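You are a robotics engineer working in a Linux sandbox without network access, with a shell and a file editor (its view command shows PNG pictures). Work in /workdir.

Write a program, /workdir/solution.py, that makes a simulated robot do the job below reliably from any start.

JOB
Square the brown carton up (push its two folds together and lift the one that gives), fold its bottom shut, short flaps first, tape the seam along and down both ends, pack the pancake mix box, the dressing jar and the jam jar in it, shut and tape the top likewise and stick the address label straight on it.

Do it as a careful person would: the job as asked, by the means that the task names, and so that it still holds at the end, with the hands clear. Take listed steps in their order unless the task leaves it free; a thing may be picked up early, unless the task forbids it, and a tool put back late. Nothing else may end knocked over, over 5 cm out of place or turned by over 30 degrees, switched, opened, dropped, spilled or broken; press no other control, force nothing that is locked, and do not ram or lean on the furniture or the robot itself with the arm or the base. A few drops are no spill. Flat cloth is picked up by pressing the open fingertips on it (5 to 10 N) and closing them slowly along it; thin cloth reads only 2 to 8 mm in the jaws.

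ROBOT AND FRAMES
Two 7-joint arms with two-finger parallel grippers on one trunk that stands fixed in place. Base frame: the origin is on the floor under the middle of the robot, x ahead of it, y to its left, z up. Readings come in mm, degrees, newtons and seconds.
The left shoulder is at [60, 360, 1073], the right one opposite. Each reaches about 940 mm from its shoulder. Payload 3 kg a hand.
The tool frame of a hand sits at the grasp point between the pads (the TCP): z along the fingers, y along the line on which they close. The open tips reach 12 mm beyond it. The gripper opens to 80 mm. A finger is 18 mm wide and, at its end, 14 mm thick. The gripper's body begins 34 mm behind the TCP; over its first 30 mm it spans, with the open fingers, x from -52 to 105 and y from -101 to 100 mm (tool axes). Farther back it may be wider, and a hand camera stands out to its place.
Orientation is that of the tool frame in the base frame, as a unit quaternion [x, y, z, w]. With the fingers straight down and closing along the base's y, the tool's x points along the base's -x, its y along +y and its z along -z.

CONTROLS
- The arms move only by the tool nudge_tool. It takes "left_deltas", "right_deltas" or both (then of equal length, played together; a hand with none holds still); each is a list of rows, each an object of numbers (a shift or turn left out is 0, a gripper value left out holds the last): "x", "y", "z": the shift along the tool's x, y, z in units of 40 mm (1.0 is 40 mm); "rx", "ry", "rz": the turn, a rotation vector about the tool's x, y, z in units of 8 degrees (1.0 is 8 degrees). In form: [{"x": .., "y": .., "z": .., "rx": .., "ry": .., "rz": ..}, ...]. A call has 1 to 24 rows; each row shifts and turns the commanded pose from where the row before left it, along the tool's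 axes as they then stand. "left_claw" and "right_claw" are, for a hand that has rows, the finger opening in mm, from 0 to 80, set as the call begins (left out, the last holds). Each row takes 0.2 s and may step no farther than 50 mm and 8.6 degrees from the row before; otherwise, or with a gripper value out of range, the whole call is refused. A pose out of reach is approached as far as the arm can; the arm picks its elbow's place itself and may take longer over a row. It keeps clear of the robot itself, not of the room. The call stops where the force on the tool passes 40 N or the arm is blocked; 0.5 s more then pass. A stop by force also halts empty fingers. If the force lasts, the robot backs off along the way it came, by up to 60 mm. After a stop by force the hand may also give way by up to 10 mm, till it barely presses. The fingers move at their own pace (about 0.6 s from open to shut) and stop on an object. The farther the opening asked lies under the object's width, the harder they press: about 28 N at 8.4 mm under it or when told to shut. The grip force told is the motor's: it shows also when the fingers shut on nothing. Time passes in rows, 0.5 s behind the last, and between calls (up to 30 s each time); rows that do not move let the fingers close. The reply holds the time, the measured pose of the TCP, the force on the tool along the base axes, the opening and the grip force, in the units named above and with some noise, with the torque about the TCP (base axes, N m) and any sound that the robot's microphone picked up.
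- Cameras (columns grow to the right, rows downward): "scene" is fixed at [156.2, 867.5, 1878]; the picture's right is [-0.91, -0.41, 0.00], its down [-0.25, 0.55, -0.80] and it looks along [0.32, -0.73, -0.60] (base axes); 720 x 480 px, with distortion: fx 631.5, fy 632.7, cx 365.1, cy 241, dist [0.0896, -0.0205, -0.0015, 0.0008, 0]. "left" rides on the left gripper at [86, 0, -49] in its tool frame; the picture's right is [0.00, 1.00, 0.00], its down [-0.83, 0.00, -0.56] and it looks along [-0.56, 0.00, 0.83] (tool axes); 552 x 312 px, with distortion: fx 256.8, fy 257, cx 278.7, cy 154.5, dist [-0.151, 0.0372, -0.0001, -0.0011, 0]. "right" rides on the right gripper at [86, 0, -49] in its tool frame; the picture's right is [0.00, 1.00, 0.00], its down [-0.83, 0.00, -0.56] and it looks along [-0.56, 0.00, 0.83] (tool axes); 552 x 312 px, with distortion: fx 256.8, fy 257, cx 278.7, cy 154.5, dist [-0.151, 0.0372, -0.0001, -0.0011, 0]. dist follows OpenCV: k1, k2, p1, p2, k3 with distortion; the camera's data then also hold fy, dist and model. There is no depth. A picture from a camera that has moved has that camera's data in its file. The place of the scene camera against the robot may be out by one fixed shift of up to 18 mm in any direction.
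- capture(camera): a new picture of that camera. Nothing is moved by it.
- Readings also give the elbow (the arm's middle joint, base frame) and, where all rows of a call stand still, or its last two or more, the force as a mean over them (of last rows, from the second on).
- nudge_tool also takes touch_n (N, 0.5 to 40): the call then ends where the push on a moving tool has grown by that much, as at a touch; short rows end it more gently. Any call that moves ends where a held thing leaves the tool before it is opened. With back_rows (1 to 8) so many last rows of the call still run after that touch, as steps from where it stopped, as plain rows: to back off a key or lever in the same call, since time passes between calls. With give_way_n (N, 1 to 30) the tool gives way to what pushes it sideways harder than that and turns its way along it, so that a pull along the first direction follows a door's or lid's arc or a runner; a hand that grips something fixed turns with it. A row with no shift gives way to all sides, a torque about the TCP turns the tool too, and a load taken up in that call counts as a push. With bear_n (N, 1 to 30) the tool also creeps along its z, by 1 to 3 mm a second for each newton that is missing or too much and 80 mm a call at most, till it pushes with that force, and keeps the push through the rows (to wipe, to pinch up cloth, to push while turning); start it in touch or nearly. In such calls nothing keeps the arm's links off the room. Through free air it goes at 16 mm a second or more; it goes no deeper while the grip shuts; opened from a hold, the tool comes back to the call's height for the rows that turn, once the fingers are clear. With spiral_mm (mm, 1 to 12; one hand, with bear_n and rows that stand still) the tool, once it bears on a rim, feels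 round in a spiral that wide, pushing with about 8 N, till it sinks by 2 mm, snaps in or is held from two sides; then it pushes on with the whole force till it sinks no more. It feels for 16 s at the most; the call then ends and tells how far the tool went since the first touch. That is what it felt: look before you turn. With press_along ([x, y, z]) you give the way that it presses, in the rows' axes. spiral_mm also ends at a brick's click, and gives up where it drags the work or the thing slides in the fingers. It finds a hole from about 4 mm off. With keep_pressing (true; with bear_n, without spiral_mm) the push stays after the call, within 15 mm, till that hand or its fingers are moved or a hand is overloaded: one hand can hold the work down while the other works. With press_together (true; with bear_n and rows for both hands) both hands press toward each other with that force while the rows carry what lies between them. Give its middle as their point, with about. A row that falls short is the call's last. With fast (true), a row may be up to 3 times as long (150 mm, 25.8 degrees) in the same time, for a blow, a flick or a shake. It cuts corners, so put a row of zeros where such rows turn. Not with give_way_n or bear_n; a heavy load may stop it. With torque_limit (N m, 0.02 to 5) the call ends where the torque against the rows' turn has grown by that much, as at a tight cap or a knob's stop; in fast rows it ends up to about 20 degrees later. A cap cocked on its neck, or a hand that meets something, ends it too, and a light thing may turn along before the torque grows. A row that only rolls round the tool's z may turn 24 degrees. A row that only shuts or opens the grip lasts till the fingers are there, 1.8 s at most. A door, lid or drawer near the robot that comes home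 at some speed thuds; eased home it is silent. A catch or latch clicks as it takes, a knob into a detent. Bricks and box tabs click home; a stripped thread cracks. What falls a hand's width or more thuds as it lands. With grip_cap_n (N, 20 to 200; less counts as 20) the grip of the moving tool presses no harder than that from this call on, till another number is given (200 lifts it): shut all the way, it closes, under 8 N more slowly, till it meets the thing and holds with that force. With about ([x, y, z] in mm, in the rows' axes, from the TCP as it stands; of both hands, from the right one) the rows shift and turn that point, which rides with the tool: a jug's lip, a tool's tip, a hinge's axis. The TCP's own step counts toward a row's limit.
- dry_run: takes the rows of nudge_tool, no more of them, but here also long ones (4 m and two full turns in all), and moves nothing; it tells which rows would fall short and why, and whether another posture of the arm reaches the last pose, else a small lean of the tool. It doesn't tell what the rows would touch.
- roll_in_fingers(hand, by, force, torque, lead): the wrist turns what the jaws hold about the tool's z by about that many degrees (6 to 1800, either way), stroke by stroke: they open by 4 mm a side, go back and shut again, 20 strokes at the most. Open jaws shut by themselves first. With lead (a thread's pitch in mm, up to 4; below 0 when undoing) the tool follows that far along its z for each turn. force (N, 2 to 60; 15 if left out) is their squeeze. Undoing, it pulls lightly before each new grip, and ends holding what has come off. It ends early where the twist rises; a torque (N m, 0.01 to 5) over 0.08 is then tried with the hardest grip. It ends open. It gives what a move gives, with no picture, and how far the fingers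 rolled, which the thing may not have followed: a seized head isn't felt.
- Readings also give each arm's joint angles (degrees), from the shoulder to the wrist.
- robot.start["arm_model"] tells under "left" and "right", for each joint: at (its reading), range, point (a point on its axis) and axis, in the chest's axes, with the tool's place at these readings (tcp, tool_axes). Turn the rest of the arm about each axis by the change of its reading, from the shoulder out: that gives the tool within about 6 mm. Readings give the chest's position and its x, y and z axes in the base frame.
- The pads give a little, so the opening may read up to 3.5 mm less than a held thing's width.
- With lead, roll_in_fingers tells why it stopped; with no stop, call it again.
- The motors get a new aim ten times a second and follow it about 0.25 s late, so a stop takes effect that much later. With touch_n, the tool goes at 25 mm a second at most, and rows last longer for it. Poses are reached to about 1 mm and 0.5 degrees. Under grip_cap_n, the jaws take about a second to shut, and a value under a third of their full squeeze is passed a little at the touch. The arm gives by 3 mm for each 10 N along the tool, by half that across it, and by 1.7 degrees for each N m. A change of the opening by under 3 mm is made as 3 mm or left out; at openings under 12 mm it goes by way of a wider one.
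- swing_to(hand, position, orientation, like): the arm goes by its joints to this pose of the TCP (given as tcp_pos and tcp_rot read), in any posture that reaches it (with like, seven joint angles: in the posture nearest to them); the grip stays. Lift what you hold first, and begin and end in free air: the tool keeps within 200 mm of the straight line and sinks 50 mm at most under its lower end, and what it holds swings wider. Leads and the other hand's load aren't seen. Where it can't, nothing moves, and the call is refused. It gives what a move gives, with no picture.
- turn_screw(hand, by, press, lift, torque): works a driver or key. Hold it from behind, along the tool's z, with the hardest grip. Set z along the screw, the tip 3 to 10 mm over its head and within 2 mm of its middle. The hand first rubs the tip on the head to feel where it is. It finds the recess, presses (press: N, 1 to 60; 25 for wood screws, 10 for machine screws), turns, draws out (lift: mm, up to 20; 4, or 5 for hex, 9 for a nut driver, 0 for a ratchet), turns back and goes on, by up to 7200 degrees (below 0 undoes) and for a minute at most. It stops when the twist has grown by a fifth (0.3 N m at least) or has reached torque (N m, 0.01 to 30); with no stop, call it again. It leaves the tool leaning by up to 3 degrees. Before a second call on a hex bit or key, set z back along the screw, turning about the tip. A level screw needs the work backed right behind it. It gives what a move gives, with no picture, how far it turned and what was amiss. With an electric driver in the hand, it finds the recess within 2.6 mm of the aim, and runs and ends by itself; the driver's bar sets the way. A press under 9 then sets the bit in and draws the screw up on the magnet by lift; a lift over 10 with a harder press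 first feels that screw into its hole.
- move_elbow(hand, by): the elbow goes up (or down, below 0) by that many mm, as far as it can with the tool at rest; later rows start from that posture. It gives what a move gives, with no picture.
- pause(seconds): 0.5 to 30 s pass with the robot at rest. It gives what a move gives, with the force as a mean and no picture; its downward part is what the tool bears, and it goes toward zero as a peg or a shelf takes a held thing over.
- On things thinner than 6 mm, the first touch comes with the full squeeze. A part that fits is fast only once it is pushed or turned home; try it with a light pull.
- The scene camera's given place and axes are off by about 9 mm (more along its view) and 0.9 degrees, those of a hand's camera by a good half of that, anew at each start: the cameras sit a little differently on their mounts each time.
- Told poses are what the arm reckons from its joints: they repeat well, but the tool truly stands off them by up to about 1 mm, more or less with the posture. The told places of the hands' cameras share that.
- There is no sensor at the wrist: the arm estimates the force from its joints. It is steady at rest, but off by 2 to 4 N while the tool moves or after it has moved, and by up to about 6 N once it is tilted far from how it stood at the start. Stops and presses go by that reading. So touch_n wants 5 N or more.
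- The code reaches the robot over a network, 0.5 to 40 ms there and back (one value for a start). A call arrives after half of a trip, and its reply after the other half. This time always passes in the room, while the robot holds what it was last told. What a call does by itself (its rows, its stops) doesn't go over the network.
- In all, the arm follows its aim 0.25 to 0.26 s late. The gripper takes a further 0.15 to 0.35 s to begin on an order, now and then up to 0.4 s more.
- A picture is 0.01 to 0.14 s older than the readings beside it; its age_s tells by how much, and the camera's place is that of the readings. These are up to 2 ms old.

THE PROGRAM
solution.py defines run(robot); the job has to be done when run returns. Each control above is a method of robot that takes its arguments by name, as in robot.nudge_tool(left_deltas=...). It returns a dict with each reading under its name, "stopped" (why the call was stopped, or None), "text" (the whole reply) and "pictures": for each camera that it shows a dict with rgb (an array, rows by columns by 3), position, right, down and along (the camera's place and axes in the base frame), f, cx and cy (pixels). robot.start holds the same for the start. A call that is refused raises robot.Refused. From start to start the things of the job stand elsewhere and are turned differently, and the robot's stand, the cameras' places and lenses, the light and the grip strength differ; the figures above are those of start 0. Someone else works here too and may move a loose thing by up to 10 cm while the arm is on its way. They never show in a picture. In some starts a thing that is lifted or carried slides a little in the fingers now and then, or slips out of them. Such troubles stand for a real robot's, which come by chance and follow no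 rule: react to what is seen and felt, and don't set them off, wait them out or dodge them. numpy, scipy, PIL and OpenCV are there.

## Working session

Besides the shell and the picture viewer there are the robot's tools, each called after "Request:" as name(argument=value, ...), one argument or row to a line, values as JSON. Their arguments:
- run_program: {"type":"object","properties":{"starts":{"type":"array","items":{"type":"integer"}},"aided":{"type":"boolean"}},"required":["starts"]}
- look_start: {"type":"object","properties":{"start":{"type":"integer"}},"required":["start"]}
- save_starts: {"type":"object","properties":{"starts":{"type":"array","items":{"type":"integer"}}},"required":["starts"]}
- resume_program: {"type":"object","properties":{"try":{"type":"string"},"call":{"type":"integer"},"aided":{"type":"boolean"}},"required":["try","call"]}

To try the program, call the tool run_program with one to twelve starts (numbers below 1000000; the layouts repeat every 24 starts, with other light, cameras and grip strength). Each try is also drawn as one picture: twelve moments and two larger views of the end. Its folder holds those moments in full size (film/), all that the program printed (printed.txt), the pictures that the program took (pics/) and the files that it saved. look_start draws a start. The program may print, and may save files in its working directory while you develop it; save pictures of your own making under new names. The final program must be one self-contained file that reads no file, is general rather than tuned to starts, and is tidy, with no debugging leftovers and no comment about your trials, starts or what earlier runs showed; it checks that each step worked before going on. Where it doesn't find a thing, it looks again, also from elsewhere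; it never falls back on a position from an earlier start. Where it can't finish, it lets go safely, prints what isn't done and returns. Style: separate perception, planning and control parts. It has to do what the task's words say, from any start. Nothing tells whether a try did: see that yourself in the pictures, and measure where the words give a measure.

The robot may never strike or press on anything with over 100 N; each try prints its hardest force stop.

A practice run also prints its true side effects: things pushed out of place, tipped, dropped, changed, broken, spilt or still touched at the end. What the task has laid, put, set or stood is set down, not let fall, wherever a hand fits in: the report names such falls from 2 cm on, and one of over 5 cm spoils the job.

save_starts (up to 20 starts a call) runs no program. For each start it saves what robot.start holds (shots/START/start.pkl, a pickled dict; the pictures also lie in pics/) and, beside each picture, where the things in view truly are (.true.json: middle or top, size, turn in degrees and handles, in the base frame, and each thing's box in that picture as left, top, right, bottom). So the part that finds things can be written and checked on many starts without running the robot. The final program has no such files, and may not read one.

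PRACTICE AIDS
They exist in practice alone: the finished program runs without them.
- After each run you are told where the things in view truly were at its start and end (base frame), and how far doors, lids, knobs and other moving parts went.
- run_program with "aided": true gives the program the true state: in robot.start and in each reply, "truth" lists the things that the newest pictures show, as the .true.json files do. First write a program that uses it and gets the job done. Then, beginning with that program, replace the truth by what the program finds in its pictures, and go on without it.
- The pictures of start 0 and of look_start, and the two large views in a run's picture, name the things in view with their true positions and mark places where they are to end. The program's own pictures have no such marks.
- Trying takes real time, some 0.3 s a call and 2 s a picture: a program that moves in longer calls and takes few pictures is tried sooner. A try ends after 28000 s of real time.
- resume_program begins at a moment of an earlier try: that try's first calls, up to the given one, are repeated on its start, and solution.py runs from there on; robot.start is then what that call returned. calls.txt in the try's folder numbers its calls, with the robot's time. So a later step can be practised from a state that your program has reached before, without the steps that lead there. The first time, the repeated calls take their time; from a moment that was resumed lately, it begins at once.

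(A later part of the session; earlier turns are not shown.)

```bash
cd /workdir; cat src/20_pictures.py; cat src/25_eyes.py
```

```text
# =============================================================================================
# Perception: pictures, and outlines that are fitted to them
# =============================================================================================

GREY, BROWN, YELLOW, GREEN, RED, ORANGE, WHITE, DARK, CREAM, ANY = range(10)
COLOURS = {             # hue, saturation, and brightness against the table's: limits for none, full, full, none
    GREY: (None, (-1, 0, 0.08, 0.14), (0.4, 0.6, 1.25, 1.5)),
    BROWN: ((14, 23, 42, 50), (0.22, 0.33, 0.72, 0.85), (0.1, 0.25, 8, 9)),
    YELLOW: ((36, 42, 95, 110), (0.07, 0.16, 1, 2), (0.6, 0.9, 8, 9)),
    GREEN: ((70, 90, 150, 170), (0.08, 0.18, 1, 2), (0.1, 0.25, 8, 9)),
    RED: ((-25, -14, 10, 18), (0.16, 0.3, 1, 2), (0.3, 0.6, 8, 9)),
    ORANGE: ((10, 18, 38, 45), (0.12, 0.26, 1, 2), (0.5, 0.8, 8, 9)),
    WHITE: (None, (-1, 0, 0.1, 0.2), (1.05, 1.25, 8, 9)),
    DARK: (None, (-1, 0, 0.3, 0.5), (-1, 0, 0.6, 0.8)),
    CREAM: (None, (0, 0.04, 0.25, 0.35), (0.8, 1.05, 8, 9)),
    ANY: (None, None, None),
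}


class Outline:
    """Points on the edges of faces, each with the edge's direction, the way into the face and the face's colour."""

    def __init__(self, points, along, inward, colours):
        self.points, self.along, self.inward, self.colours = points, along, inward, colours

    @staticmethod
    def join(outlines):
        return Outline(*(np.concatenate(parts) for parts in zip(*(vars(outline).values() for outline in outlines))))

    @staticmethod
    def lines(corners, colour, spacing=9, normal=Z):
        """Edges from corner to corner, anticlockwise round a face."""
        edges = []
        for a, b in zip(np.array(corners[:-1], float), np.array(corners[1:], float)):
            count = max(2, round(np.linalg.norm(b - a) / spacing))
            along = np.tile(unit(b - a), (count, 1))
            edges.append(Outline(a + np.outer((np.arange(count) + 0.5) / count, b - a), along, np.cross(normal, along), np.full(count, colour)))
        return Outline.join(edges)

    @staticmethod
    def rectangle(x, y, z, colour, spacing=9):
        return Outline.lines([(x[i], y[j], z) for i, j in ((0, 0), (1, 0), (1, 1), (0, 1), (0, 0))], colour, spacing)

    @staticmethod
    def circle(middle, radius, colour, count=28):
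        outward = np.array([heading(360 * k / count) for k in range(count)])
        return Outline(middle + radius * outward, np.cross(Z, outward), -outward, np.full(count, colour))

    def placed(self, pose):
        return Outline(pose.outer(self.points), self.along @ pose.R.T, self.inward @ pose.R.T, self.colours)

    def part(self, chosen):
        return Outline(*(values[chosen] for values in vars(self).values()))


class View:
    """A picture of a hand's camera, with its colours measured against the table's grey."""

    def __init__(self, picture, mount, table_points):
        left, _, right = np.linalg.svd(np.column_stack([picture[axis] for axis in ('right', 'down', 'along')]))
        self.told = Pose(picture['position'], left @ right)
        self.camera = self.told @ mount
        self.focus, self.middle = vec(picture['f'], picture['fy']), vec(picture['cx'], picture['cy'])
        self.lens = picture['dist']
        self.rgb = cv2.GaussianBlur(picture['rgb'].astype(np.float32), (0, 0), 0.7)
        self.clear = self.mask(picture['hiding'])
        self.rgb /= self.table_colour(table_points)
        hue, saturation, brightness = cv2.split(cv2.cvtColor(self.rgb, cv2.COLOR_RGB2HSV))
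        self.shares = np.ones((len(COLOURS), *hue.shape), np.float32) * self.clear
        for colour, limits in COLOURS.items():
            for values, limit in zip((wrap(hue), saturation, brightness), limits):
                self.shares[colour] *= np.interp(values, limit, (0, 1, 1, 0)) if limit else 1

    def project(self, points, camera=None):
        local = (camera or self.camera).inner(points)
        flat = np.clip(local[..., :2] / np.maximum(local[..., 2:], 1), -3, 3)
        x, y, (k1, k2, p1, p2, k3) = flat[..., 0], flat[..., 1], self.lens
        r = x * x + y * y
        radial = 1 + r * (k1 + r * (k2 + r * k3))
        bent = np.stack([x * radial + 2 * p1 * x * y + p2 * (r + 2 * x * x), y * radial + p1 * (r + 2 * y * y) + 2 * p2 * x * y], -1)
        return bent * self.focus + self.middle

    def scale(self, points):
        """Pixels to the mm."""
        return self.focus[0] / np.maximum((points - self.camera.p) @ self.camera.z, 40)

    def mask(self, balls):
        """1 where the picture is not hidden by these balls."""
        clear = np.zeros(self.rgb.shape[:2], np.float32)
        clear[3:-3, 3:-3] = 1
        for ball in balls[self.camera.inner(balls[:, :3])[:, 2] > balls[:, 3]]:
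            rim = Pose(ball[:3], axes(ball[:3] - self.camera.p, self.camera.y)).outer(Outline.circle(0 * Z, ball[3] + 2, ANY).points)
            cv2.fillPoly(clear, [self.project(rim).astype(np.int32)], 0)
        return clear

    def pixel(self, uv):
        return (np.clip(uv[..., 1] + 0.5, 0, self.rgb.shape[0] - 1).astype(int),
                np.clip(uv[..., 0] + 0.5, 0, self.rgb.shape[1] - 1).astype(int))

    def share(self, colour, uv):
        return self.shares[(colour, *self.pixel(uv))]

    def table_colour(self, points):
        """The table is the coolest of the light surfaces at these points."""
        pixels = self.pixel(self.project(points))
        colours = self.rgb[pixels][self.clear[pixels] > 0] + 1
        if len(colours) < 30:
            colours = self.rgb[self.clear > 0][::50] + 1
        colours = colours[colours[:, 1] > 0.6 * np.percentile(colours[:, 1], 75)]
        coolness = colours[:, 2] / colours[:, 0]
        return np.median(colours[coolness >= np.percentile(coolness, 95) - 0.06], axis=0)

    def shows(self, points, solids):
        """Which points are in the picture and not behind a solid."""
        shown = self.share(ANY, self.project(points)) > 0
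        for solid in solids:
            start = solid.pose.inner(points)
            sight = solid.pose.inner(self.camera.p) - start + 1e-9
            cuts = np.array([(side * (solid.half - 0.6) - start) / sight for side in (-1, 1)])
            enters, leaves = cuts.min(axis=0).max(axis=1), cuts.max(axis=0).min(axis=1)
            shown &= (enters > leaves) | (leaves < 0) | (enters > 1)
        return shown

    def weights(self, points):
        """Edges that fall together in the picture share one weight."""
        uv = self.project(points).astype(np.float32)
        return 1 / np.exp(-np.square(uv[:, None] - uv).sum(axis=-1) / 50).sum(axis=1)

    def trace(self, points, along, inward):
        """Where edge points lie in the picture, and the ways out of their faces there."""
        uv = self.project(points)
        direction = self.project(points + along) - uv
        normal = direction[..., ::-1] * (1, -1) / (np.linalg.norm(direction, axis=-1, keepdims=True) + 1e-9)
        return uv, normal * np.where((normal * (self.project(points + inward) - uv)).sum(axis=-1, keepdims=True) > 0, -1, 1)

    def evidence(self, points, along, inward, colours, slack):
        """How much each edge point has its colour within and another one without, slack mm from it."""
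        uv, normal = self.trace(points, along, inward)
        across = normal * np.maximum(1.6, slack * self.scale(points))[..., None]
        within, without = self.rgb[self.pixel(uv - across)], self.rgb[self.pixel(uv + across)]
        contrast = np.abs(within - without).sum(axis=-1) / (within + without + 0.2).sum(axis=-1)
        return self.share(colours, uv - across) * self.share(ANY, uv + across) * np.tanh(contrast / 0.1)

    def unevenness(self, points):
        """How much the colours at some points of one face differ."""
        colours = self.rgb[self.pixel(self.project(points))]
        usual = np.median(colours, axis=0) if len(points) else np.ones(3)
        return np.tanh((np.abs(colours - usual).sum(axis=1) / usual.sum() / 0.25) ** 2) @ self.weights(points)

    def edges(self, outline, reach):
        """For each edge point the clearest edge within reach pixels: its place, its normal and how clear it is."""
        uv, normal = self.trace(outline.points, outline.along, outline.inward)
        offsets = np.arange(-reach - 3, reach + 3.1, 0.5)
        line = uv[:, None] + normal[:, None] * offsets[:, None]
        profile = sum(cv2.remap(self.rgb, (line + normal[:, None, ::-1] * (aside, -aside)).astype(np.float32), None, cv2.INTER_LINEAR)
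                      for aside in (-1.5, 0, 1.5))
        slope = np.linalg.norm(profile[:, 2:] - profile[:, :-2], axis=-1) / 3
        before, peak, after = slope[:, 4:-6], slope[:, 5:-5], slope[:, 6:-4]
        clearness = np.tanh(peak / 0.08) * (peak >= np.maximum(before, after)) * self.share(outline.colours[:, None], line[:, 2:-10])
        best = (np.arange(len(uv)), (clearness * (1 - 0.4 * (offsets[6:-6] / reach) ** 2)).argmax(axis=1))
        finer = (after - before)[best] / (4 * (2 * peak - before - after)[best] + 1e-9)
        return uv + normal * (offsets[6:-6][best[1]] + np.clip(finer, -0.25, 0.25))[:, None], normal, clearness[best]


def search(sights, about, shifts, turns, step):
    """The change (x, y, turn about a point) with which a thing suits the views best.

    sights lists each view with the thing's outline and the weights of its points; step is that of the shifts."""
    changes = np.array([(*shift[:2], angle) for shift in shifts for angle in turns], float)
    steps = vec(step, step, turns[1] - turns[0] if len(turns) > 1 else 0)
    around = np.unique(np.array(list(itertools.product((-1, 0, 1), repeat=3))) * (steps > 0), axis=0)

    def suits(changes):
        spins, total = np.array([turn(Z, angle).T for angle in changes[:, 2]]), 0
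        for view, outline, weights in sights:
            points, along, inward = np.stack([outline.points - about, outline.along, outline.inward])[:, None] @ spins
            points = points + about + (changes * (1, 1, 0))[:, None]
            total += (view.evidence(points, along, inward, outline.colours, 0.8 * steps[0]) * weights).sum(axis=1)
        return total
    while True:
        scores = np.concatenate([suits(changes[first:first + 2000]) for first in range(0, len(changes), 2000)])
        changes = changes[np.argsort(-scores)[:24]]
        if steps[0] <= 2.5:
            return changes[0]
        steps /= 2
        changes = np.unique((changes[:, None] + around * steps).reshape(-1, 3), axis=0)


def adjust(model, spreads, views, shown, reaches=(4, 3, 2, 2)):
    """Fits the changes of a model to the edges in the views, and tells for each view which edge points agree.

    model(changes) gives the outline and the cameras; shown tells which of its points each view shows."""
    changes, spreads = np.zeros(len(spreads)), np.array(spreads, float)
    used = [k for k in range(len(views)) if shown[k].any()]
    for reach in reaches if used else ():
        outline, cameras = model(changes)
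        for view, camera in zip(views, cameras):
            view.camera = camera
        found = [views[k].edges(outline.part(shown[k]), reach) for k in used]
        places, normals, clearness = (np.concatenate(parts) for parts in zip(*found))

        def misses(changes):
            outline, cameras = model(changes)
            return ((np.vstack([views[k].project(outline.points[shown[k]], cameras[k]) for k in used]) - places) * normals).sum(axis=1)
        miss = misses(changes)
        slopes = np.column_stack([misses(changes + 0.1 * one) - miss for one in np.eye(len(changes))]) / 0.1
        step = np.zeros(len(changes))
        for width in (reach, reach / 2, reach / 3, reach / 3):
            weights = clearness / (1 + ((miss + slopes @ step) / width) ** 2) ** 2
            step = -np.linalg.solve(slopes.T * weights @ slopes + np.diag(4 / spreads ** 2),
                                    slopes.T * weights @ miss + 4 * changes / spreads ** 2)
        changes = changes + step
    agreeing = np.zeros(np.shape(shown), bool)
    if used:
        agreeing[np.array(shown)] = (clearness > 0.3) & (np.abs(miss + slopes @ step) < 1.5)
    return changes, agreeing


# =============================================================================================
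# Perception: the things
# =============================================================================================

def jar_look(colour):
    return Outline.circle(62.8 * Z, 24.2, colour), JAR_HEIGHT * Z, colour, 0


def gun_outline():
    """The ring of the roll, the top of the handle and the end of the roller."""
    hub = vec(36.6, 10.7, 54.1)
    core = Outline.circle(hub, 38.1, ORANGE)
    handle = Outline.lines([(-34, -7.5, 43.5), (-151.4, -7.5, 43.5), (-151.4, -26.8, 43.5), (-34, -26.8, 43.5)], RED, 7)
    return Outline.join([Outline(core.points, core.along, -core.inward, core.colours), Outline.circle(hub, 53.6, ORANGE), handle,
                         Outline.circle(vec(141.6, -50.9, 54.2), 12, DARK, 10)])


LABEL_OUTLINE = Outline.rectangle((-58, 58), (-38.2, 38.2), 0.8, WHITE)
LABEL_MIDDLE = LABEL_END + X * LABEL_LENGTH / 2
LOOKS = {               # each thing's outline, a point on it with its colour, and how far it may be turned on the table
    PANCAKE: (Outline.rectangle((-52.8, 52.8), (-27, 27), 40.7, YELLOW), PANCAKE_SIZE[2] * Z, YELLOW, 90),
    DRESSING: jar_look(GREEN),
    JAM: jar_look(RED),
    GUN: (gun_outline(), GUN_HUB, RED, 180),
    FEEDER: (LABEL_OUTLINE.placed(Pose(LABEL_MIDDLE)), LABEL_MIDDLE, WHITE, 75),
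    LABEL: (LABEL_OUTLINE, 0 * Z, WHITE, 90),
    LEAFLET: (Outline.lines([(-5, 210, 190), (-69.6, 210, 5), (-69.6, -210, 5), (-5, -210, 190)], CREAM, 20, vec(-0.94, 0, 0.33)),
              vec(-30, 0, 90), ANY, 20),
    TABLE: (Outline.rectangle((-TABLE_DEPTH / 2, TABLE_DEPTH / 2), (-TABLE_WIDTH / 2, TABLE_WIDTH / 2), 0, GREY, 45), 0 * Z, ANY, 0),
}


TAPE_OUTLINE = Outline.join([Outline.lines([(-side * LENGTH / 2, -side * TAPE_WIDTH / 2, 0.3), (side * LENGTH / 2, -side * TAPE_WIDTH / 2, 0.3)], ORANGE)
                             for side in (-1, 1)])
RESTING_FLAPS = ((0, 0, 0, 0), (0, 55, 0, 55), (0, 88, 52, 88), SPRUNG, (-68, 0, -68, 0))
FLAP_FACE = np.array([(x, face * CARD / 2, z) for x in range(-60, 61, 20) for z in (12, 29, 46, 63) for face in (-1, 1)])


@functools.lru_cache()
def plate_outline(wall, flap):
    """Both faces of a wall, or of a flap without its hinge."""
    half, height = (WIDTH / 2, SHORT_HINGE) if wall % 2 else (LENGTH / 2, LONG_HINGE)
    corners = ([(2 - half, 0), (2 - half, FLAP), (half - 2, FLAP), (half - 2, 0)] if flap
               else [(-half, -height), (-half, height), (half, height), (half, -height), (-half, -height)])
    return Outline.join([Outline.lines([(x, face * CARD / 2, z) for x, z in corners], BROWN, 12, Y) for face in (-1, 1)])


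def carton_outline(carton):
    """The walls and the upper flaps, and the lower ones too while it lies.  Of taped flaps the tape shows best."""
    ends = [end for end in (1, -1) if not (carton.taped if end > 0 else carton.stands())]
    return Outline.join([plate_outline(k, False).placed(carton.wall(k)) for k in range(4)]
                        + [plate_outline(k, True).placed(carton.flap(k, end=end)) for k in range(4) for end in ends]
                        + [TAPE_OUTLINE.placed(carton.lid())] * carton.taped)


def variants(carton):
    """Other ways in which the carton's creases may have come to rest."""
    if carton.lies() and carton.skew > 10:
        return [carton.sheared(skew) for skew in range(2, 135, 11)]
    return [carton.changed(upper=upper) for upper in RESTING_FLAPS if carton.stands() and carton.upper != SHUT]


def grid(reach_x, reach_y, step):
    return np.array([(x, y, 0) for x in np.arange(-(reach_x // step), reach_x // step + 1) * step
                     for y in np.arange(-(reach_y // step), reach_y // step + 1) * step], float)


class Eyes:
    """Keeps the room up to date from the pictures of the hands' cameras."""

    def __init__(self, room):
        self.room = room
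        self.mounts = dict.fromkeys(HANDS, Pose((0, 0, 0)))

    def view(self, picture):
        table = self.room.places.get(TABLE, BEFORE_ROBOT)
        return View(picture, self.mounts[picture['hand']], table.outer(grid(TABLE_DEPTH / 2 - 10, TABLE_WIDTH / 2 - 10, 12)))

    def outline(self, name, thing):
        return carton_outline(thing) if name == CARTON else LOOKS[name][0].placed(thing)

    def shown(self, name, thing, view):
        """Which points of a thing's outline a view should show.  The red and green edges are round and show only as contours."""
        outline = self.outline(name, thing)
        solids = self.room.solids(name, TABLE) + (thing.solids() if name == CARTON else [])
        contour = (outline.inward * (outline.points - view.camera.p)).sum(axis=1) < 15
        return view.shows(outline.points, solids) & (contour | ~np.isin(outline.colours, (RED, GREEN)))

    def spots(self, name, views, colour, height, step):
        """The points over the table, and not on other things, at which some view shows a thing's colour."""
        points = self.room.places[TABLE].outer(grid(TABLE_DEPTH / 2, TABLE_WIDTH / 2, step)) * (1, 1, 0) + height * Z
        alike = [Solid(solid.pose, 2 * solid.half + 30)
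                 for solid in self.room.solids(name, CARTON, *(other for other in LOOKS if LOOKS[other][2] != colour))]

        def coloured(view):
            behind = points + (points - view.camera.p) * (height - BEFORE_ROBOT.p[2]) / (view.camera.p[2] - height)
            return view.share(colour, view.project(points)) * view.shows(behind, alike)
        points = points[np.max([coloured(view) for view in views], axis=0) > 0.5]
        return points[clearance(points[:, None] - 20 * Z, self.room.solids(name, TABLE, CARTON)) > 0]

    def seek(self, name, views, guess, reach=2000, step=8):
        """Looks for a thing within reach of a guessed place.  Returns its place, or None."""
        outline, anchor, colour, freedom = LOOKS[name]
        about = guess.outer(anchor)
        shifts = grid(reach, reach, step) if colour == ANY else self.spots(name, views, colour, about[2], step) - about
        shifts = shifts[np.linalg.norm(shifts, axis=1) <= reach]
        if not len(shifts):
            return None
        turns = span(-freedom, freedom, math.degrees(1.4 * step / np.linalg.norm(outline.points - anchor, axis=1).max())) if freedom else [0]
        place = shifted(guess, search([(view, outline.placed(guess), 1) for view in views], about, shifts, turns, step), about)
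        shown, cameras = [self.shown(name, place, view) for view in views], [view.camera for view in views]
        change, agreeing = adjust(lambda change: (outline.placed(shifted(place, change)), cameras), (9, 9, 5 if freedom else 0.01), views, shown)
        self.report(name, shifted(place, change), views, shown, agreeing)
        return shifted(place, change) if agreeing.sum() >= max(9, (0.25 if len(views) > 1 else 0.45) * np.sum(shown)) else None

    def report(self, *_):
        pass

    @staticmethod
    def seek_table(views, step=12):
        """The place at which the table would cover most of the grey that the views show, and least else; or None."""
        choices, points = [], grid(600, 816, step).reshape(1 + 1200 // step, -1, 3)
        near = np.linalg.norm(points, axis=-1) < 280
        for yaw in span(-60, 60, 3):
            frame = Pose.upright(BEFORE_ROBOT.p, yaw)
            pixels = [view.project(frame.outer(points)) for view in views]
            grey, seen = (sum(view.share(colour, uv) for view, uv in zip(views, pixels)) for colour in (GREY, ANY))
            covered = near * cv2.blur((grey - 0.3 * seen) / np.maximum(seen, 1), (TABLE_WIDTH // step, TABLE_DEPTH // step),
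                                      borderType=cv2.BORDER_CONSTANT)
            choices.append((covered.max(), frame @ Pose(points.reshape(-1, 3)[covered.argmax()])))
        share, place = max(choices, key=lambda choice: choice[0])
        return place if share > 0.05 else None

    def survey(self, pictures):
        """Finds what it can of the table and the things on it.  Returns whether that is all of them."""
        room, table = self.room, self.seek_table([self.view(picture) for picture in pictures])
        if table is None:
            return False
        room.places.clear()
        room.places[TABLE] = table
        views = [self.view(picture) for picture in pictures]
        for name in (LEAFLET, FEEDER, GUN, *GOODS):
            place = (self.seek(name, views, table @ Pose((TABLE_DEPTH / 2 - 70, TABLE_WIDTH / 4, 0)), 130, 16) if name == LEAFLET
                     else self.seek(name, views, table))
            if place:
                room.places[name] = place
        room.carton, share = self.seek_flat(views, Carton.lying(table, 2), 60)
        return len(room.places) == len(SHAPES) and share > 0.25

    def seek_flat(self, views, guess, freedom):
        """Looks for the flat carton all over the table."""
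        about = guess.floor().at(0, -WIDTH / 2, 2 * CARD)
        shifts = self.spots(CARTON, views, BROWN, about[2], 20) - about
        if not len(shifts):
            return guess, 0
        rim = Outline.rectangle((-ON_FLAPS, ON_FLAPS), (-LENGTH / 2 - WIDTH, LENGTH / 2), 2 * CARD, BROWN, 25).placed(guess.floor())
        change = search([(view, rim, 1) for view in views], about, shifts, span(-freedom, freedom, 6), 20)
        return self.fit_carton(guess.changed(pose=shifted(guess.pose, change, about)), views)

    def calibrate(self, pictures):
        """Finds how the right camera truly sits on its mount, so that all things agree in all pictures."""
        views, room = [self.view(picture) for picture in pictures], self.room
        things, mount = {**room.places, CARTON: room.carton}, self.mounts['right']

        def changed(changes):
            moved = {name: thing.changed(pose=shifted(thing.pose, change)) if name == CARTON else shifted(thing, change)
                     for (name, thing), change in zip(things.items(), changes[6:].reshape(-1, 3))}
            return moved, mount @ Pose(changes[:3], from_rotvec(np.radians(changes[3:6])))

        def model(changes):
            moved, mount = changed(changes)
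            return Outline.join([self.outline(*item) for item in moved.items()]), [view.told @ mount for view in views]
        shown = [np.concatenate([self.shown(name, thing, view) for name, thing in things.items()]) for view in views]
        spreads = [5] * 3 + [0.6] * 3 + [value for name in things for value in (9, 9, 0.01 if name in (DRESSING, JAM) else 3)]
        changes, agreeing = adjust(model, spreads, views, shown, (12, 10, 8, 6, 4, 3, 2, 2))
        moved, self.mounts['right'] = changed(changes)
        self.report('all', model(changes)[0], views, shown, agreeing)
        room.carton = moved.pop(CARTON)
        room.places.update(moved)

    def locate(self, name, picture, reach=170):
        place = self.seek(name, [self.view(picture)], self.room.places[name], reach, 6)
        if place:
            self.room.places[name] = place
        return place is not None

    def seek_label(self, picture):
        return self.seek(LABEL, [self.view(picture)], self.room.carton.lid() @ Pose((0, LABEL_ASIDE, 0)), 80, 6)

    @staticmethod
    def gun_seat(picture):
        """How far along the fingers the top of the held gun lies, at the grip and at the roller.

        Its handle passes right under the camera, and looks the narrower the farther off it is."""
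        view = View(dict(picture, hiding=NO_LOAD), Pose((0, 0, 0)), np.zeros((0, 3)))
        edges = np.tanh(np.linalg.norm(cv2.Sobel(view.rgb, cv2.CV_32F, 1, 0, ksize=1), axis=2) / 0.3)
        shares = np.linspace(0, 1, 40)
        sights = Z + np.outer(1.08 * shares - 0.56, Y)
        choices, widths = np.array(list(itertools.product(span(0.06, 0.7, 0.003), span(0.03, 0.3, 0.002)))), 0
        for side in (-1, 1):
            uv = view.project(sights + side * (choices @ [1 - shares, shares])[..., None] * X, Pose((0, 0, 0)))
            scores = cv2.remap(edges, uv.astype(np.float32), None, cv2.INTER_LINEAR) * (0.3 + view.share(RED, uv - (4 * side, 0)))
            widths += choices[scores.sum(axis=1).argmax()]
        first, last = CAMERA.outer(sights[[0, -1]] * (HANDLE_WIDTH - 1) / widths[:, None])
        return first[2] + (last[2] - first[2]) * (vec(0, GUN_GRIP[0] - GUN_ROLLER[0]) - first[0]) / (last[0] - first[0])

    def glance(self, view):
        """Notes where things have gone that a view should show and does not."""
        for name, place in self.room.places.items():
            shown = self.shown(name, place, view)
            if name not in (TABLE, LEAFLET) and shown.mean() > 0.4 and not self.room.carton.holds(place):
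                outline = self.outline(name, place).part(shown)
                if view.evidence(*vars(outline).values(), 6).mean() < 0.35:
                    found = self.seek(name, [view], place, 130)
                    if found and found.distance_to(place) > 12:
                        self.room.places[name] = found

    def fit_carton(self, carton, views):
        """The carton near a guess that suits the views best, and the share of its edges that they bear out."""
        flaps, skew = carton.stands() and carton.upper != SHUT, carton.skew > 10 and SHUT not in (carton.upper, carton.lower)
        cameras = [view.camera for view in views]

        def changed(changes):
            moved = carton.changed(pose=shifted(carton.pose, changes), upper=carton.upper + changes[3:7] * flaps)
            return moved.sheared(carton.skew + changes[7] * skew)
        shown = [self.shown(CARTON, carton, view) for view in views]
        changes, agreeing = adjust(lambda changes: (carton_outline(changed(changes)), cameras), (9, 9, 4, 6, 6, 6, 6, 5), views, shown)
        self.report(CARTON, changed(changes), views, shown, agreeing)
        return changed(changes), agreeing.sum() / max(40, np.sum(shown))

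    def suits(self, carton, views):
        """How well the views bear out those edges of a carton that they should show."""
        outlines = [carton_outline(carton).part(self.shown(CARTON, carton, view)) for view in views]
        return sum((view.evidence(*vars(outline).values(), 2) - 0.25) @ view.weights(outline.points) for view, outline in zip(views, outlines))

    def seek_carton(self, carton, views, reach, step):
        outlines = [carton_outline(carton).part(self.shown(CARTON, carton, view)) for view in views]
        sights = [(view, outline, view.weights(outline.points)) for view, outline in zip(views, outlines)]
        change = search(sights, carton.pose.p, grid(reach, reach, step), span(-reach / 5, reach / 5, step / 2.5), step)
        return carton.changed(pose=shifted(carton.pose, change))

    def seek_flaps(self, carton, views):
        """The carton with the angles of the flaps that suit the views best."""
        walls, angles = ((LEFT, RIGHT), range(0, 61, 4)) if carton.upper == SHUT else ((LEFT, RIGHT, FAR, NEAR), range(-81, 91, 3))
        for wall in walls if carton.stands() and not carton.taped else ():
            def score(guess):
                face = guess.flap(wall).outer(FLAP_FACE)
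                return (self.suits(guess, views) - sum(view.unevenness(face[view.shows(face, guess.solids())]) for view in views) / 2
                        - abs(guess.upper[wall] - self.room.carton.upper[wall]) / 15)
            carton = max((carton.with_flap(wall, angle) for angle in (carton.upper[wall], *angles)), key=score)
        return carton

    def seek_among(self, guesses, views):
        """The carton that the best of some guesses leads to, and the share of its edges that the views bear out."""
        guess = max((self.seek_carton(guess, views, 110, 10) for guess in guesses), key=lambda guess: self.suits(guess, views))
        return self.fit_carton(self.seek_carton(self.seek_flaps(guess, views), views, 10, 5), views)

    def inspect(self, pictures, others=()):
        """Finds the carton near where it is expected.  One picture is enough only if it shows it just as expected."""
        carton, views = self.room.carton, [self.view(picture) for picture in pictures]
        found, share = self.seek_flat(views, carton, 30) if carton.skew < 10 else self.seek_among([carton], views)
        others = [*others, *variants(carton)] if share < 0.62 and len(views) > 1 else others
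        if others:
            found, share = max((found, share), self.seek_among(others, views), key=lambda fit: self.suits(fit[0], views))
        usual = share > 0.62 and found.pose.distance_to(carton.pose) < 15 and np.abs(np.subtract(found.upper, carton.upper)).max() < 15
        if share < 0.44 or len(views) == 1 and not usual:
            return False
        self.room.carton = found
        self.glance(views[-1])
        return True
```

```bash
cd /workdir; cat dev/harness.py; cat tmp/t27.py; sed -n 1,200p dev/fake.py; head -30 src/10_geometry.py; grep -vE "^\s*$" runs/088_start38/log.txt | cut -c1-200 | tail -60
```

```text
import time, json, pickle, traceback
np.set_printoptions(precision=1, suppress=True, linewidth=200)
_print = print
def print(*a):
    with open('log.txt', 'a') as f: _print(*a, file=f)
    if a and str(a[0]) in ('FAIL', 'DONE'): _print(*a)
TRUE_NAMES = {GUN: 'red tape gun', LABEL: 'address label'}
pk = lambda P: P and (P.p, P.R)
def packed_room(room):
    c = room.carton
    return dict(places={k: pk(v) for k, v in room.places.items()}, centred=1, carton=c and dict(pose=pk(c.pose), upper=c.upper, lower=c.lower, skew=c.skew, taped=c.taped))
class Logger(Eyes):
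    def attach(s, job):
        s.job, s.T, s.n, s.tally, s.calls = job, {}, 0, '', 0; b = job.body; ask = b.ask
        def asked(control, **k):
            rep = ask(control, **k); s.calls += 1
            if rep.get('pictures'): s.T = {t['name']: t for t in rep.get('truth', [])}
            if rep['stopped'] and 'touch_n' not in k: print('    stopped', str(rep['stopped'])[:90], 'call', s.calls, *[(h[0], b.pose(h).p, b.force(h), b.opening(h), b.joints(h)[0].round()) for h in HANDS if h + '_deltas' in k or k.get('hand') == h])
            if 'short' in rep['text']: print('    SHORT', [l[:200] for l in rep['text'].split('\n') if 'short' in l], rep.get('left_joint angles'), rep.get('right_joint angles'))
            if 'thud' in rep['text']: print('    THUD t%.0f' % rep['clock'])
            elif any(l.startswith('heard') and 'rip' not in l for l in rep['text'].split('\n')): print('    heard t%.0f' % rep['clock'], [l[:100] for l in rep['text'].split('\n') if l.startswith('heard')])
            return rep
        b.ask = asked
    def report(s, name, thing, views, shown, agreeing): s.tally += ' %s %d/%d' % (name[:4], agreeing.sum(), np.sum(shown))
    def keep(s, kind, name, views, prior):
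        s.n += 1; j = s.job
        vs = [{**{k: v for k, v in view.items() if k != 'rgb'}, 'png': cv2.imencode('.png', view['rgb'])[1]} for view in views]
        pickle.dump(dict(kind=kind, name=name, views=vs, prior=prior, after=packed_room(s.room), truth=s.T, mount=pk(s.mounts['right']), home=pk(j.gun_home), holding=j.holding,
                         tool=pk(j.body.pose('right')), q={h: j.body.joints(h) for h in HANDS}, w={h: j.body.opening(h) for h in HANDS}, opening=j.body.opening('right'), clock=j.body.reading['clock']), open('look%03d.pkl' % s.n, 'wb'))
        out = '  %3d t%.0f' % (s.n, j.body.reading['clock']); return out
    def off(s, name):
        t, P = s.T.get(TRUE_NAMES.get(name, name)), s.room.places.get(name)
        if not t or not P: return ''
        return 'err(%.1f %.1f %.1f)%s' % (*(P.p[:2] - t['centre'][:2]), 0 if 'jar' in name else wrap(P.yaw - t['yaw'], 90), ' TILT %s' % t['tilt'] if t['tilt'] else '')
    def carton_off(s):
        c = s.room.carton; F = [t for n, t in s.T.items() if n.endswith('flap') and 'pivot' in t]; W = [t for n, t in s.T.items() if n.endswith('wall')]
        if not F: return ''
        keys = [(k, e) for k in range(4) for e in (1, -1)]; H = np.array([c.flap(k, end=e).p for k, e in keys]); idx = [np.linalg.norm(H - t['pivot'], axis=1).argmin() for t in F]
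        d = np.mean([H[i] - t['pivot'] for t, i in zip(F, idx)], axis=0); up = {keys[i][0]: t['now'] for t, i in zip(F, idx) if keys[i][1] > 0}
        return 'err%s true %s%s' % (d, ' '.join('%.0f' % up[k] if k in up else '-' for k in range(4)) if c.stands() else '', ' skew %.1f' % (180 - W[0]['now'] if 'back' in W[0]['name'] else W[0]['now']) if W else '')
    def survey(s, views):
        s.tally = ''; prior = packed_room(s.room); ok = Eyes.survey(s, views)
        print(s.keep('survey', None, views, prior) if not ok else ' ', 'survey', len(views), ok, s.tally); return ok
    def calibrate(s, views):
        s.tally = ''; prior = packed_room(s.room); Eyes.calibrate(s, views); m = s.mounts['right']
        print(s.keep('calibrate', None, views, prior), len(views), s.tally, 'mount', m.p, np.degrees(to_rotvec(m.R)), *['%s %s %.0f' % (n[:4], P.p[:2], P.yaw) for n, P in s.room.places.items()])
    def moved(s, prior, but):
        return ' '.join('GLANCE %s %s' % (n, P.p[:2] - prior['places'][n][0][:2]) for n, P in s.room.places.items() if n != but and np.abs(P.p - prior['places'][n][0]).max() > 1)
    def locate(s, name, view, *a):
        s.tally = ''; prior = packed_room(s.room); ok = Eyes.locate(s, name, view, *a); P = s.room.places[name]; by = np.linalg.norm(P.p - prior['places'][name][0])
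        print(s.keep('locate', name, [view], prior), view['hand'][0], '' if ok else 'MISS', s.tally, P.p[:2], round(P.yaw), s.off(name), 'BY %.0f' % by if by > 8 else '', s.moved(prior, name)); return ok
    def seek_label(s, view):
        s.tally = ''; P = Eyes.seek_label(s, view); t = s.T.get('address label'); lid = s.room.carton.lid()
        print(s.keep('label', LABEL, [view], packed_room(s.room)), s.tally, t and (lid.inner(t['centre']), wrap(t['yaw'] - lid.yaw, 90), t['tilt'])); return P
    def inspect(s, views, *a):
        s.tally = ''; prior = packed_room(s.room); ok = Eyes.inspect(s, views, *a); c = s.room.carton; P = c.floor() if c.lies() else c.pose if c.stands() else pivot(c, 0); by = np.linalg.norm(c.pose.p - prior['carton']['pose'][0])
        print(s.keep('inspect', None, views, prior), '' if ok else 'MISS', s.tally, P.p[:2], '%.1f' % P.yaw, np.round(c.upper).astype(int) if c.stands() else '', '%.1f' % c.skew, s.carton_off(), 'BY %.0f' % by if by > 8 else '', s.moved(prior, None)); return ok
JOBS = []
def dev_job(robot, resume=None):
    job = Job(robot); JOBS.append(job); job.eyes = Logger(job.room); job.eyes.attach(job); b = job.body
    if resume:
        b.rest(); b.aim = {h: b.pose(h) for h in HANDS}; d = resume['after']; c = d['carton']
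        job.room.places.update({n: Pose(*P) for n, P in d['places'].items()}); job.room.carton = Carton(Pose(*c['pose']), c['upper'], c['lower'], c['skew'], c.get('taped', False))
        job.eyes.mounts['right'] = Pose(*resume['mount']); job.gun_home = resume['home'] and Pose(*resume['home']); job.holding = resume['holding']
    return job
def st(job, tag=''):
    b = job.body; print(tag, 't%.0f' % b.reading['clock'], *[f"{h[0].upper()} {b.pose(h).p} F{b.force(h)} w{b.opening(h)}" for h in HANDS])
def chk(job, tag=''):
    b = job.body; F = [b.force(h) for h in HANDS]; b.picture('scene'); print('   ', tag, job.eyes.carton_off(), *F)
def snap(job, tag):
    b = job.body; F = [b.force(h) for h in HANDS]; view = job.picture(); e = job.eyes; t = e.T.get('red tape gun' if 'right' in job.taken else 'address label')
    print(e.keep('snap', tag, [view], None), tag, *F, b.opening('right'), t and ((b.pose('right') if 'right' in job.taken else job.room.carton.lid()).inner(t['centre']), t['tilt'], round(t['yaw'])))
def note(tag, e):
    if tag != 'trouble': return print('  NOTE', tag, e)
    J = JOBS[-1]; print(J.eyes.keep('trouble', str(e), [], None), 'state', *[J.body.joints(h)[0].round() for h in HANDS])
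    print('  TROUBLE', e, [(f.name, f.lineno) for f in traceback.extract_tb(e.__traceback__)[1:] if f.name not in ('go', 'move', 'expect')])
def steps(job, first=0, last=99):
    for k, (task, step) in list(enumerate(job.steps()))[first:last + 1]:
        print('==', k, step.__name__, round(job.body.reading['clock']), 'call', job.eyes.calls)
        try: complaint = job.attempt(step)
        except Exception as e: complaint = traceback.format_exc()
        if complaint: print('FAIL', complaint); st(job); job.body.picture('scene'); return
    if last > 90: job.let_go(); print('DONE', round(job.body.reading['clock']))

def ends(job):
    c = job.room.carton; lid = c.lid()
    for az, sl, x in ((lid.yaw + 10, 55, -108), (lid.yaw + 165, 38, 108)):
        for a, s in ((0, 0), (-25, 0), (25, -8), (-50, -8)):
            if possible(lambda: job.mover.reach('right', [viewpoint(lid.at(x, 0, -45), az + a, sl + s, 230)], claw=80)):
                print(job.eyes.keep('end', 'near' if x < 0 else 'far', [job.picture()], None), 'end', x); break
def watch_tape(job):
    close = job.close
    def closed():
        close(); ends(job)
    closed.__name__ = 'close'; job.close = closed
import sys; sys.argv.append('-v')
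exec(open('/workdir/dev/fake.py').read().split("if __name__")[0])
exec(open('/workdir/dev/top.py').read())
r, job = from_look('085_start27', 40)
print(r.q, r.w)
try: job.open_out(); print('ok', r.moves)
except Trouble as e: print('T', e)
ims=[top(job.room)]
r, job = from_look('085_start33', 73)
print(r.q, r.w, job.body.aim['right'].p)
feeder, lid = job.room.places[FEEDER], job.room.carton.lid()
arm, solids = job.mover.arms['right'], job.room.solids(FEEDER, CARTON)
for camera in (-1,1): print(camera, [arm.best_rating(p, solids, finger_balls(0)) for p in (label_peeling(feeder, camera), label_laying(lid, camera))])
_, peel = job.planner.peeling()
path = label_laying(lid, np.sign(peel[0].x @ feeder.y)); job.mover.loads['right'] = LABEL_BALLS
try: job.mover.reach('right', path, (CARTON,), step=15); print('ok')
except Trouble as e: print('T', e)
ims.append(top(job.room)); show(ims, 2)
"""kinematic stand-in: python3 dev/fake.py layout [steps]"""
import os, sys, glob, pickle, json, time, traceback
exec(compile(''.join(open(f).read() for f in sorted(glob.glob('/workdir/src/*.py'))), '/workdir/tmp/all.py', 'exec'))
open('/workdir/tmp/all.py', 'w').write(''.join(open(f).read() for f in sorted(glob.glob('/workdir/src/*.py'))))
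np.set_printoptions(precision=0, suppress=True, linewidth=200)
class Fake:
    class Refused(Exception): pass
    def __init__(s, layout):
        s.start = d = pickle.load(open(f'/workdir/shots/{layout}/start.pkl', 'rb'))
        chest = Pose(d['chest position'], np.array(d['chest axes'], float).T)
        s.arms = {h: Arm(d['arm_model'][h], chest) for h in HANDS}
        s.q = {h: np.array([d[h + '_joint angles']], float) for h in HANDS}; s.w = {h: 80. for h in HANDS}
        s.cmd = {h: s.pose(h) for h in HANDS}; s.t = 0; s.calls = 0; s.reset(); s.start.update(s.reply())
    def reset(s): s.margin = {h: (99, 0) for h in HANDS}; s.gap = 999; s.room = {h: (999, '') for h in HANDS}; s.swings = 0
    def pose(s, h): p, R, *_ = s.arms[h].chain(s.q[h]); return Pose(p[0], R[0])
    def reply(s):
        r = dict(stopped=None, text='heard: snap rip rip rip rip', clock=s.t); s.calls += 1
        for h in HANDS:
            P = s.pose(h); v = to_rotvec(P.R); a = np.linalg.norm(v) + 1e-12
            r.update({h + '_tcp_pos': P.p, h + '_tcp_rot': [*(v / a * math.sin(a / 2)), math.cos(a / 2)], h + '_contact_force': [0, 0, 0], h + '_width': s.w[h], h + '_joint angles': s.q[h][0]})
        return r
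    def watch(s):
        B = {h: s.arms[h].balls(s.q[h], s.job.mover.loads[h]) for h in HANDS}
        (a, ra), (b, rb) = B['left'], B['right']
        D = np.linalg.norm(a[0][:, None] - b[0][None], axis=2) - ra[:, None] - rb[None]
        if D.min() < s.gap: s.gap = D.min(); s.where = [f.lineno for f in traceback.extract_stack() if f.filename.endswith('all.py')][:2], [int(i) for i in np.unravel_index(D.argmin(), D.shape)]
        for h in HANDS:
            m = np.minimum(s.q[h] - s.arms[h].limits[:, 0], s.arms[h].limits[:, 1] - s.q[h])[0]; s.margin[h] = min(s.margin[h], (round(m.min()), int(m.argmin()) + 1))
            n = 6 + len(HAND_BALLS)
            for name, P in s.job.room.places.items():
                s.room[h] = min(s.room[h], (round(float(clearance(B[h][0][0][:n], [x.placed(P) for x in SHAPES[name]], B[h][1][:n]))), name[:5]))
    def nudge_tool(s, **k):
        hs = [h for h in HANDS if h + '_deltas' in k]
        for h in hs: s.w[h] = k.get(h + '_claw', s.w[h]); s.w[h] += 9 * (s.w[h] == KNOB_WIDTH - 9)
        for i in range(len(k[hs[0] + '_deltas'])):
            for h in hs:
                r = k[h + '_deltas'][i]; g = lambda n: r.get(n, 0)
                s.cmd[h] = s.cmd[h] @ Pose(vec(g('x'), g('y'), g('z')) * 40, from_rotvec(np.radians(vec(g('rx'), g('ry'), g('rz')) * 8)))
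                for _ in range(3): s.q[h] = np.clip(s.arms[h].nearer(s.q[h], s.cmd[h])[0], s.arms[h].limits[:, 0] - [0, 0, 0, 6, 0, 0, 0], s.arms[h].limits[:, 1])
            s.t += 0.2
            if i % 2 == 0 or i == len(k[hs[0] + '_deltas']) - 1: s.watch()
        s.t += 0.6; return s.reply()
    def swing_to(s, hand, position, orientation, like):
        *ax, w = orientation; n = np.linalg.norm(ax) + 1e-12
        s.cmd[hand] = Pose(position, from_rotvec(np.array(ax) / n * 2 * math.atan2(n, w))); s.q[hand] = np.array([like]); s.t += 4; s.swings += 1; return s.reply()
    def dry_run(s, **k): return dict(text='')
    def pause(s, seconds): s.t += seconds; return s.reply()
    def capture(s, camera): return dict(s.reply(), pictures={camera: {}})
def truth(layout):
    T = {}
    for f in glob.glob(f'/workdir/shots/{layout}/pics/*true.json') + glob.glob(f'/workdir/runs/005_start{layout}/truth.json') + glob.glob(f'/workdir/dev/truth{layout}.json'):
        d = json.load(open(f))
        for t in d if isinstance(d, list) else d['things']: T[t['name']] = t
    for f in sorted(glob.glob(f'/workdir/runs/0[78]*_start{layout}/look00[12].pkl')):
        for k, t in pickle.load(open(f, 'rb'))['truth'].items():
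            if k == 'red tape gun': T.setdefault(k, t)
    return T
class FakeEyes:
    def __init__(s, room, layout): s.room, s.layout = room, layout
    def survey(s, views):
        S = pickle.load(open('/workdir/dev/surveys.pkl', 'rb')).get(s.layout); rs = np.random.RandomState(int(os.environ.get('SEED', 0))); j = lambda: rs.normal(0, 1, 3) * (1.5, 1.5, 0.4) * ('SEED' in os.environ)
        if S:
            s.room.places.update({n: shifted(Pose(*P), j()) for n, P in S['places'].items()}); c = S['carton']; s.room.carton = Carton(shifted(Pose(*c['pose']), j()), skew=c['skew']); return True
        T = truth(s.layout); P = s.room.places
        P.update({TABLE: Pose((792, -331, 740)), LEAFLET: Pose((971, -120, 740)), GUN: Pose.upright((917, -606, 740), 90)})
        L = T['address label']; P[FEEDER] = Pose.upright(vec(*L['centre'][:2], 740) + heading(L['yaw'] + 90) * 26, L['yaw'] + 90)
        for n, k in [(GUN, 'red tape gun'), (LEAFLET, LEAFLET)] + [(g, g) for g in GOODS]:
            if k in T: P[n] = Pose.upright((*T[k]['centre'][:2], 740), 0 if 'jar' in n else T[k]['yaw'] + 90 * (n == LEAFLET))
        t = T['brown carton inside']; s.room.carton = Carton.lying(Pose.upright(vec(*t['top'][:2], 740) + heading(t['yaw'] + 90) * 45, t['yaw'] + 90), 2)
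        return True
    def calibrate(s, views): s.n = len(views)
    def locate(s, name, view): return True
    def inspect(s, views, *a): return True
    def gun_seat(s, p): return np.zeros(2)
    def seek_label(s, p): return s.room.carton.lid()
def expect(condition, complaint):
    if not condition and any(w in complaint for w in ('reach', 'no way')): raise Trouble(complaint)
def lab(*a): pass
snap = st = chk = lab
def note(k, t): k == 'trouble' and print('  trouble', t)
def why(job, hand, path, handled=(), extra=NO_LOAD, q=None):
    arm = job.mover.arms[hand]; q = arm.postures(path[0]) if q is None else q
    if not len(q): print('   no posture at', path[0].p); return
    trail, margin = arm.follow(q, path)
    for i in np.argsort(-margin)[:3]:
        tr = trail[:, i]; m = np.minimum(tr - arm.limits[:, 0], arm.limits[:, 1] - tr); k, j = np.unravel_index(m.argmin(), m.shape)
        mid, rad = arm.balls(tr, extra); out = []
        things = {n: [x.placed(P) for x in SHAPES[n]] for n, P in job.room.places.items()}; things[CARTON] = job.room.carton.solids()
        for n, S in things.items():
            if n in handled: continue
            d = np.min([(x.distance(mid) - rad)[:, :len(rad) - len(extra) * x.support] for x in S if not x.support or len(S) == 1] or [np.full((1, 1), 999)], axis=0) if n != TABLE else (S[0].distance(mid) - rad)[:, :len(rad) - len(extra)]
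            a, b = np.unravel_index(d.argmin(), d.shape)
            if d.min() < 15: out.append('%s %.0f step %d ball %d' % (n, d.min(), a, b))
        print('   q', q[i], 'arm %.0f' % arm.room(tr[:, None], [], extra, job.mover.other_arm(hand))[0], 'margin %.0f j%d at %d/%d' % (margin[i], j + 1, k, len(tr)), out)
_reach = Mover.reach
def reach(self, hand, path, handled=(), claw=None, step=45, beside=None, later=()):
    try: return _reach(self, hand, path, handled, claw, step, beside, later)
    except Trouble:
        job = self.body.robot.job; ex = np.vstack([self.loads[hand], finger_balls(self.body.opening(hand))])
        if len(path) > 1 or '-v' in sys.argv:
            print('  no way', hand, self.body.aim[hand].p, '->', path[0].p, 'other gap', len(self.arms[hand].postures(path[0])) and self.arms[hand].room(self.arms[hand].postures(path[0])[None], [], ex, self.other_arm(hand)).max(initial=-999)); why(job, hand, list(path), handled, ex); why(job, hand, list(path)[:1] * 2, (), ex)
            if '-v' in sys.argv:
                R = Routes(self.arms[hand], self.body.joints(hand), self.body.aim[hand], self.room.solids(), ex, self.other_arm(hand)); print('  from', R.q)
                for hgt in (1040,):
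                    lifted, hover = (pose.at_height(max(hgt, pose.p[2])) for pose in (R.start, path[0]))
                    for cr in R.direct(lifted, hover): why(job, hand, [R.start] + cr + list(path), (), ex, R.q)
        raise
Mover.reach = reach
def make(layout):
    robot = Fake(layout); job = robot.job = Job(robot); job.eyes = FakeEyes(job.room, layout); job.planner.job = job; return robot, job
STEPS = 'survey square_up stand_up close return_gun turn_over open_out pack gather close return_gun label'.split()
_carry = Job.carry
def carry(job, name, plan):
    _carry(job, name, plan); job.body.robot.moves.append(name[0] + ('' if job.room.places[name].p[2] < 742 else '*'))
Job.carry = carry
_drag = Planner.gun_dragging
def drag(s, way):
    t = time.time(); path, pinched = _drag(s, way); lean = math.degrees(math.acos(-path[2].z[2]))
    s.job.body.robot.moves.append('G%s%d/%d(%.0f,%.0f,l%.0f,%.0fs)' % ('' if pinched else 'F', len(path) - 3, len(way), way[0].distance_to(way[-1]), wrap(way[-1].yaw - way[0].yaw), lean, time.time() - t)); return path, pinched
Planner.gun_dragging = drag
_take = Job.take
def take(job, hand, name, grasp, width, claw):
    _take(job, hand, name, grasp, width, claw); job.body.robot.w[hand] = width
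Job.take = take
def save(job, layout, k):
    r = job.body.robot; pk = lambda P: (P.p, P.R); c = job.room.carton
    pickle.dump((r.q, r.w, {h: pk(r.cmd[h]) for h in HANDS}, {n: pk(P) for n, P in job.room.places.items()}, c and (pk(c.pose), c.upper, c.lower, c.skew, c.taped), job.gun_home and pk(job.gun_home), job.holding), open(f'/workdir/tmp/st/{layout}_{k}.pkl', 'wb'))
def load(layout, k):
    r, job = make(layout); r.q, r.w, cmd, places, c, home, job.holding = pickle.load(open(f'/workdir/tmp/st/{layout}_{k}.pkl', 'rb'))
    r.cmd = {h: Pose(*cmd[h]) for h in HANDS}; job.body.aim = dict(r.cmd); job.body.reading.update(r.reply()); job.gun_home = home and Pose(*home); r.moves = []
    job.room.places.update({n: Pose(*P) for n, P in places.items()}); job.room.carton = c and Carton(Pose(*c[0]), *c[1:]); return r, job
def from_look(run, n, q=None, key='after'):
    d = pickle.load(open(glob.glob(f'/workdir/runs/{run}/look{n:03d}.pkl')[0], 'rb')); r, job = make(int(run.split('start')[1]) % 24); s = d[key]; c = s['carton']; r.moves = []
    job.room.places.update({n: Pose(*P) for n, P in s['places'].items()}); job.room.carton = Carton(Pose(*c['pose']), c['upper'], c['lower'], c['skew'])
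    job.gun_home = d['home'] and Pose(*d['home']); job.holding = d['holding']
    if 'q' in d: r.q, r.w = dict(d['q']), dict(d['w'])
    else:
        for h, P in (('left', PARKS['left']), ('right', Pose(*d['tool']))):
            Q = r.arms[h].postures(P); r.q[h] = Q[[np.abs(Q[:, [2, 4]]).sum(axis=1).argmin()]]
    r.q.update({h: np.array([v], float) for h, v in (q or {}).items()}); sync(r, job); return r, job
def sync(r, job): r.cmd = {h: r.pose(h) for h in HANDS}; job.body.aim = dict(r.cmd); job.body.reading.update(r.reply())
if __name__ == '__main__':
    quiet = '-q' in sys.argv
    for arg in [a for a in sys.argv[1:] if a[0] != '-']:
        layout, first, last = ([int(a) for a in arg.split(':')] + [0, 99])[:3] if ':' not in arg else ([int(a) for a in arg.split(':')] * 1 + [int(arg.split(':')[1])])[:3]
        robot, job = load(layout, first) if first else make(layout)
        for k, name in list(enumerate(STEPS))[first:last + 1]:
            save(job, layout, k); layout_ = layout
            robot.reset(); t = time.time(); robot.moves = getattr(robot, 'moves', [])
            try: getattr(job, name)()
            except Trouble as e:
                print('%d:%d' % (layout, k), name, 'TROUBLE', e, [(f.name, f.lineno) for f in traceback.extract_tb(e.__traceback__)[1:]]); break
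            bad = min(m[0] for m in robot.margin.values()) < 10 or robot.gap < -2 or min(r[0] for r in robot.room.values()) < -1
            if bad or not quiet: print('%d:%d' % (layout, k), '%-9s t%4.0f n%3d cpu%3.0f swings %d gap %3.0f' % (name, robot.t, robot.calls, time.time() - t, robot.swings, robot.gap), *robot.margin.values(), *robot.room.values(), robot.where if robot.gap < 5 else '')
        print(layout, 'end', round(robot.t), robot.calls, *robot.moves)
"""Square up a flat carton, tape its bottom, pack three goods, tape its top and label it.

Parts: geometry, perception, planning, control.  Units: mm, degrees, newtons; base frame.
"""
import contextlib
import functools
import itertools
import math
import re

import cv2
import numpy as np
from scipy import sparse

# =============================================================================================
# Geometry
# =============================================================================================

X, Y, Z = np.eye(3)
HANDS = ('left', 'right')
OTHER = {'left': 'right', 'right': 'left'}


class Trouble(Exception):
    """A step did not work out."""


def vec(*values):
    return np.array(values, float)

    1 t453 r   tape 71/75 [ 793.7 -469.5] 87 err(-0.3 -0.5 0.2)  
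    2 t460 seat [ 4.   1.1 20. ] [ 1.2  0.8 -0.5] 22.1 (array([-31.8,  17.4,   0.7]), 0, 87)
  NOTE sunk (np.float64(0.4), np.float64(4.6), array([-11.8, -14.3]))
    3 t494 start [ 3.5  0.6 19.2] [ 2.1  0.2 -4.2] 22.1 (array([-32.7,  17.3,   0.7]), 91, 170)
    free F [ 1.9  2.4 -4.5] 22.1 []
    (-44, 3) F [ 7.9  1.8 -6.4] 22.1 ['rip']
    (-27, 3) F [ 5.7  1.6 -4.6] 22.1 []
    (-27, 4.5) F [ 5.5  1.  -5.4] 22.1 ['rip']
    (-9, 4.5) F [ 4.7  0.5 -4.7] 22.1 []
    (-9, 6.0) F [ 5.2  1.  -5.9] 22.1 ['rip']
    edge F [ 6.7  0.5 -2.3] 22.1 []
    corner F [ 6.   1.1 -1.5] 22.1 ['rip']
    top F [1.8 1.4 3.5] 23.1 ['rip']
    top F [3.  0.4 0.5] 22.8 ['rip', 'rip', 'rip', 'rip', 'rip', 'rip', 'rip', 'rip', 'rip', 'rip']
    corner F [-5.9  3.  -3.8] 22.1 ['rip']
    near-5 F [-2.5 -0.8 -2.9] 22.1 []
    near-4 F [-4.1  1.3 -1.6] 22.1 ['rip']
    near-3 F [-5.   3.  -1.9] 22.1 []
    near-2 F [-7.3  0.5 -2.2] 22.1 ['rip']
    near-1 F [-5.8  2.4 -3.5] 22.1 []
    heard t575 ['heard: snap']
  NOTE cut (18, ['snap'])
True
    4 t610 end -108
    5 t618 end 108
```

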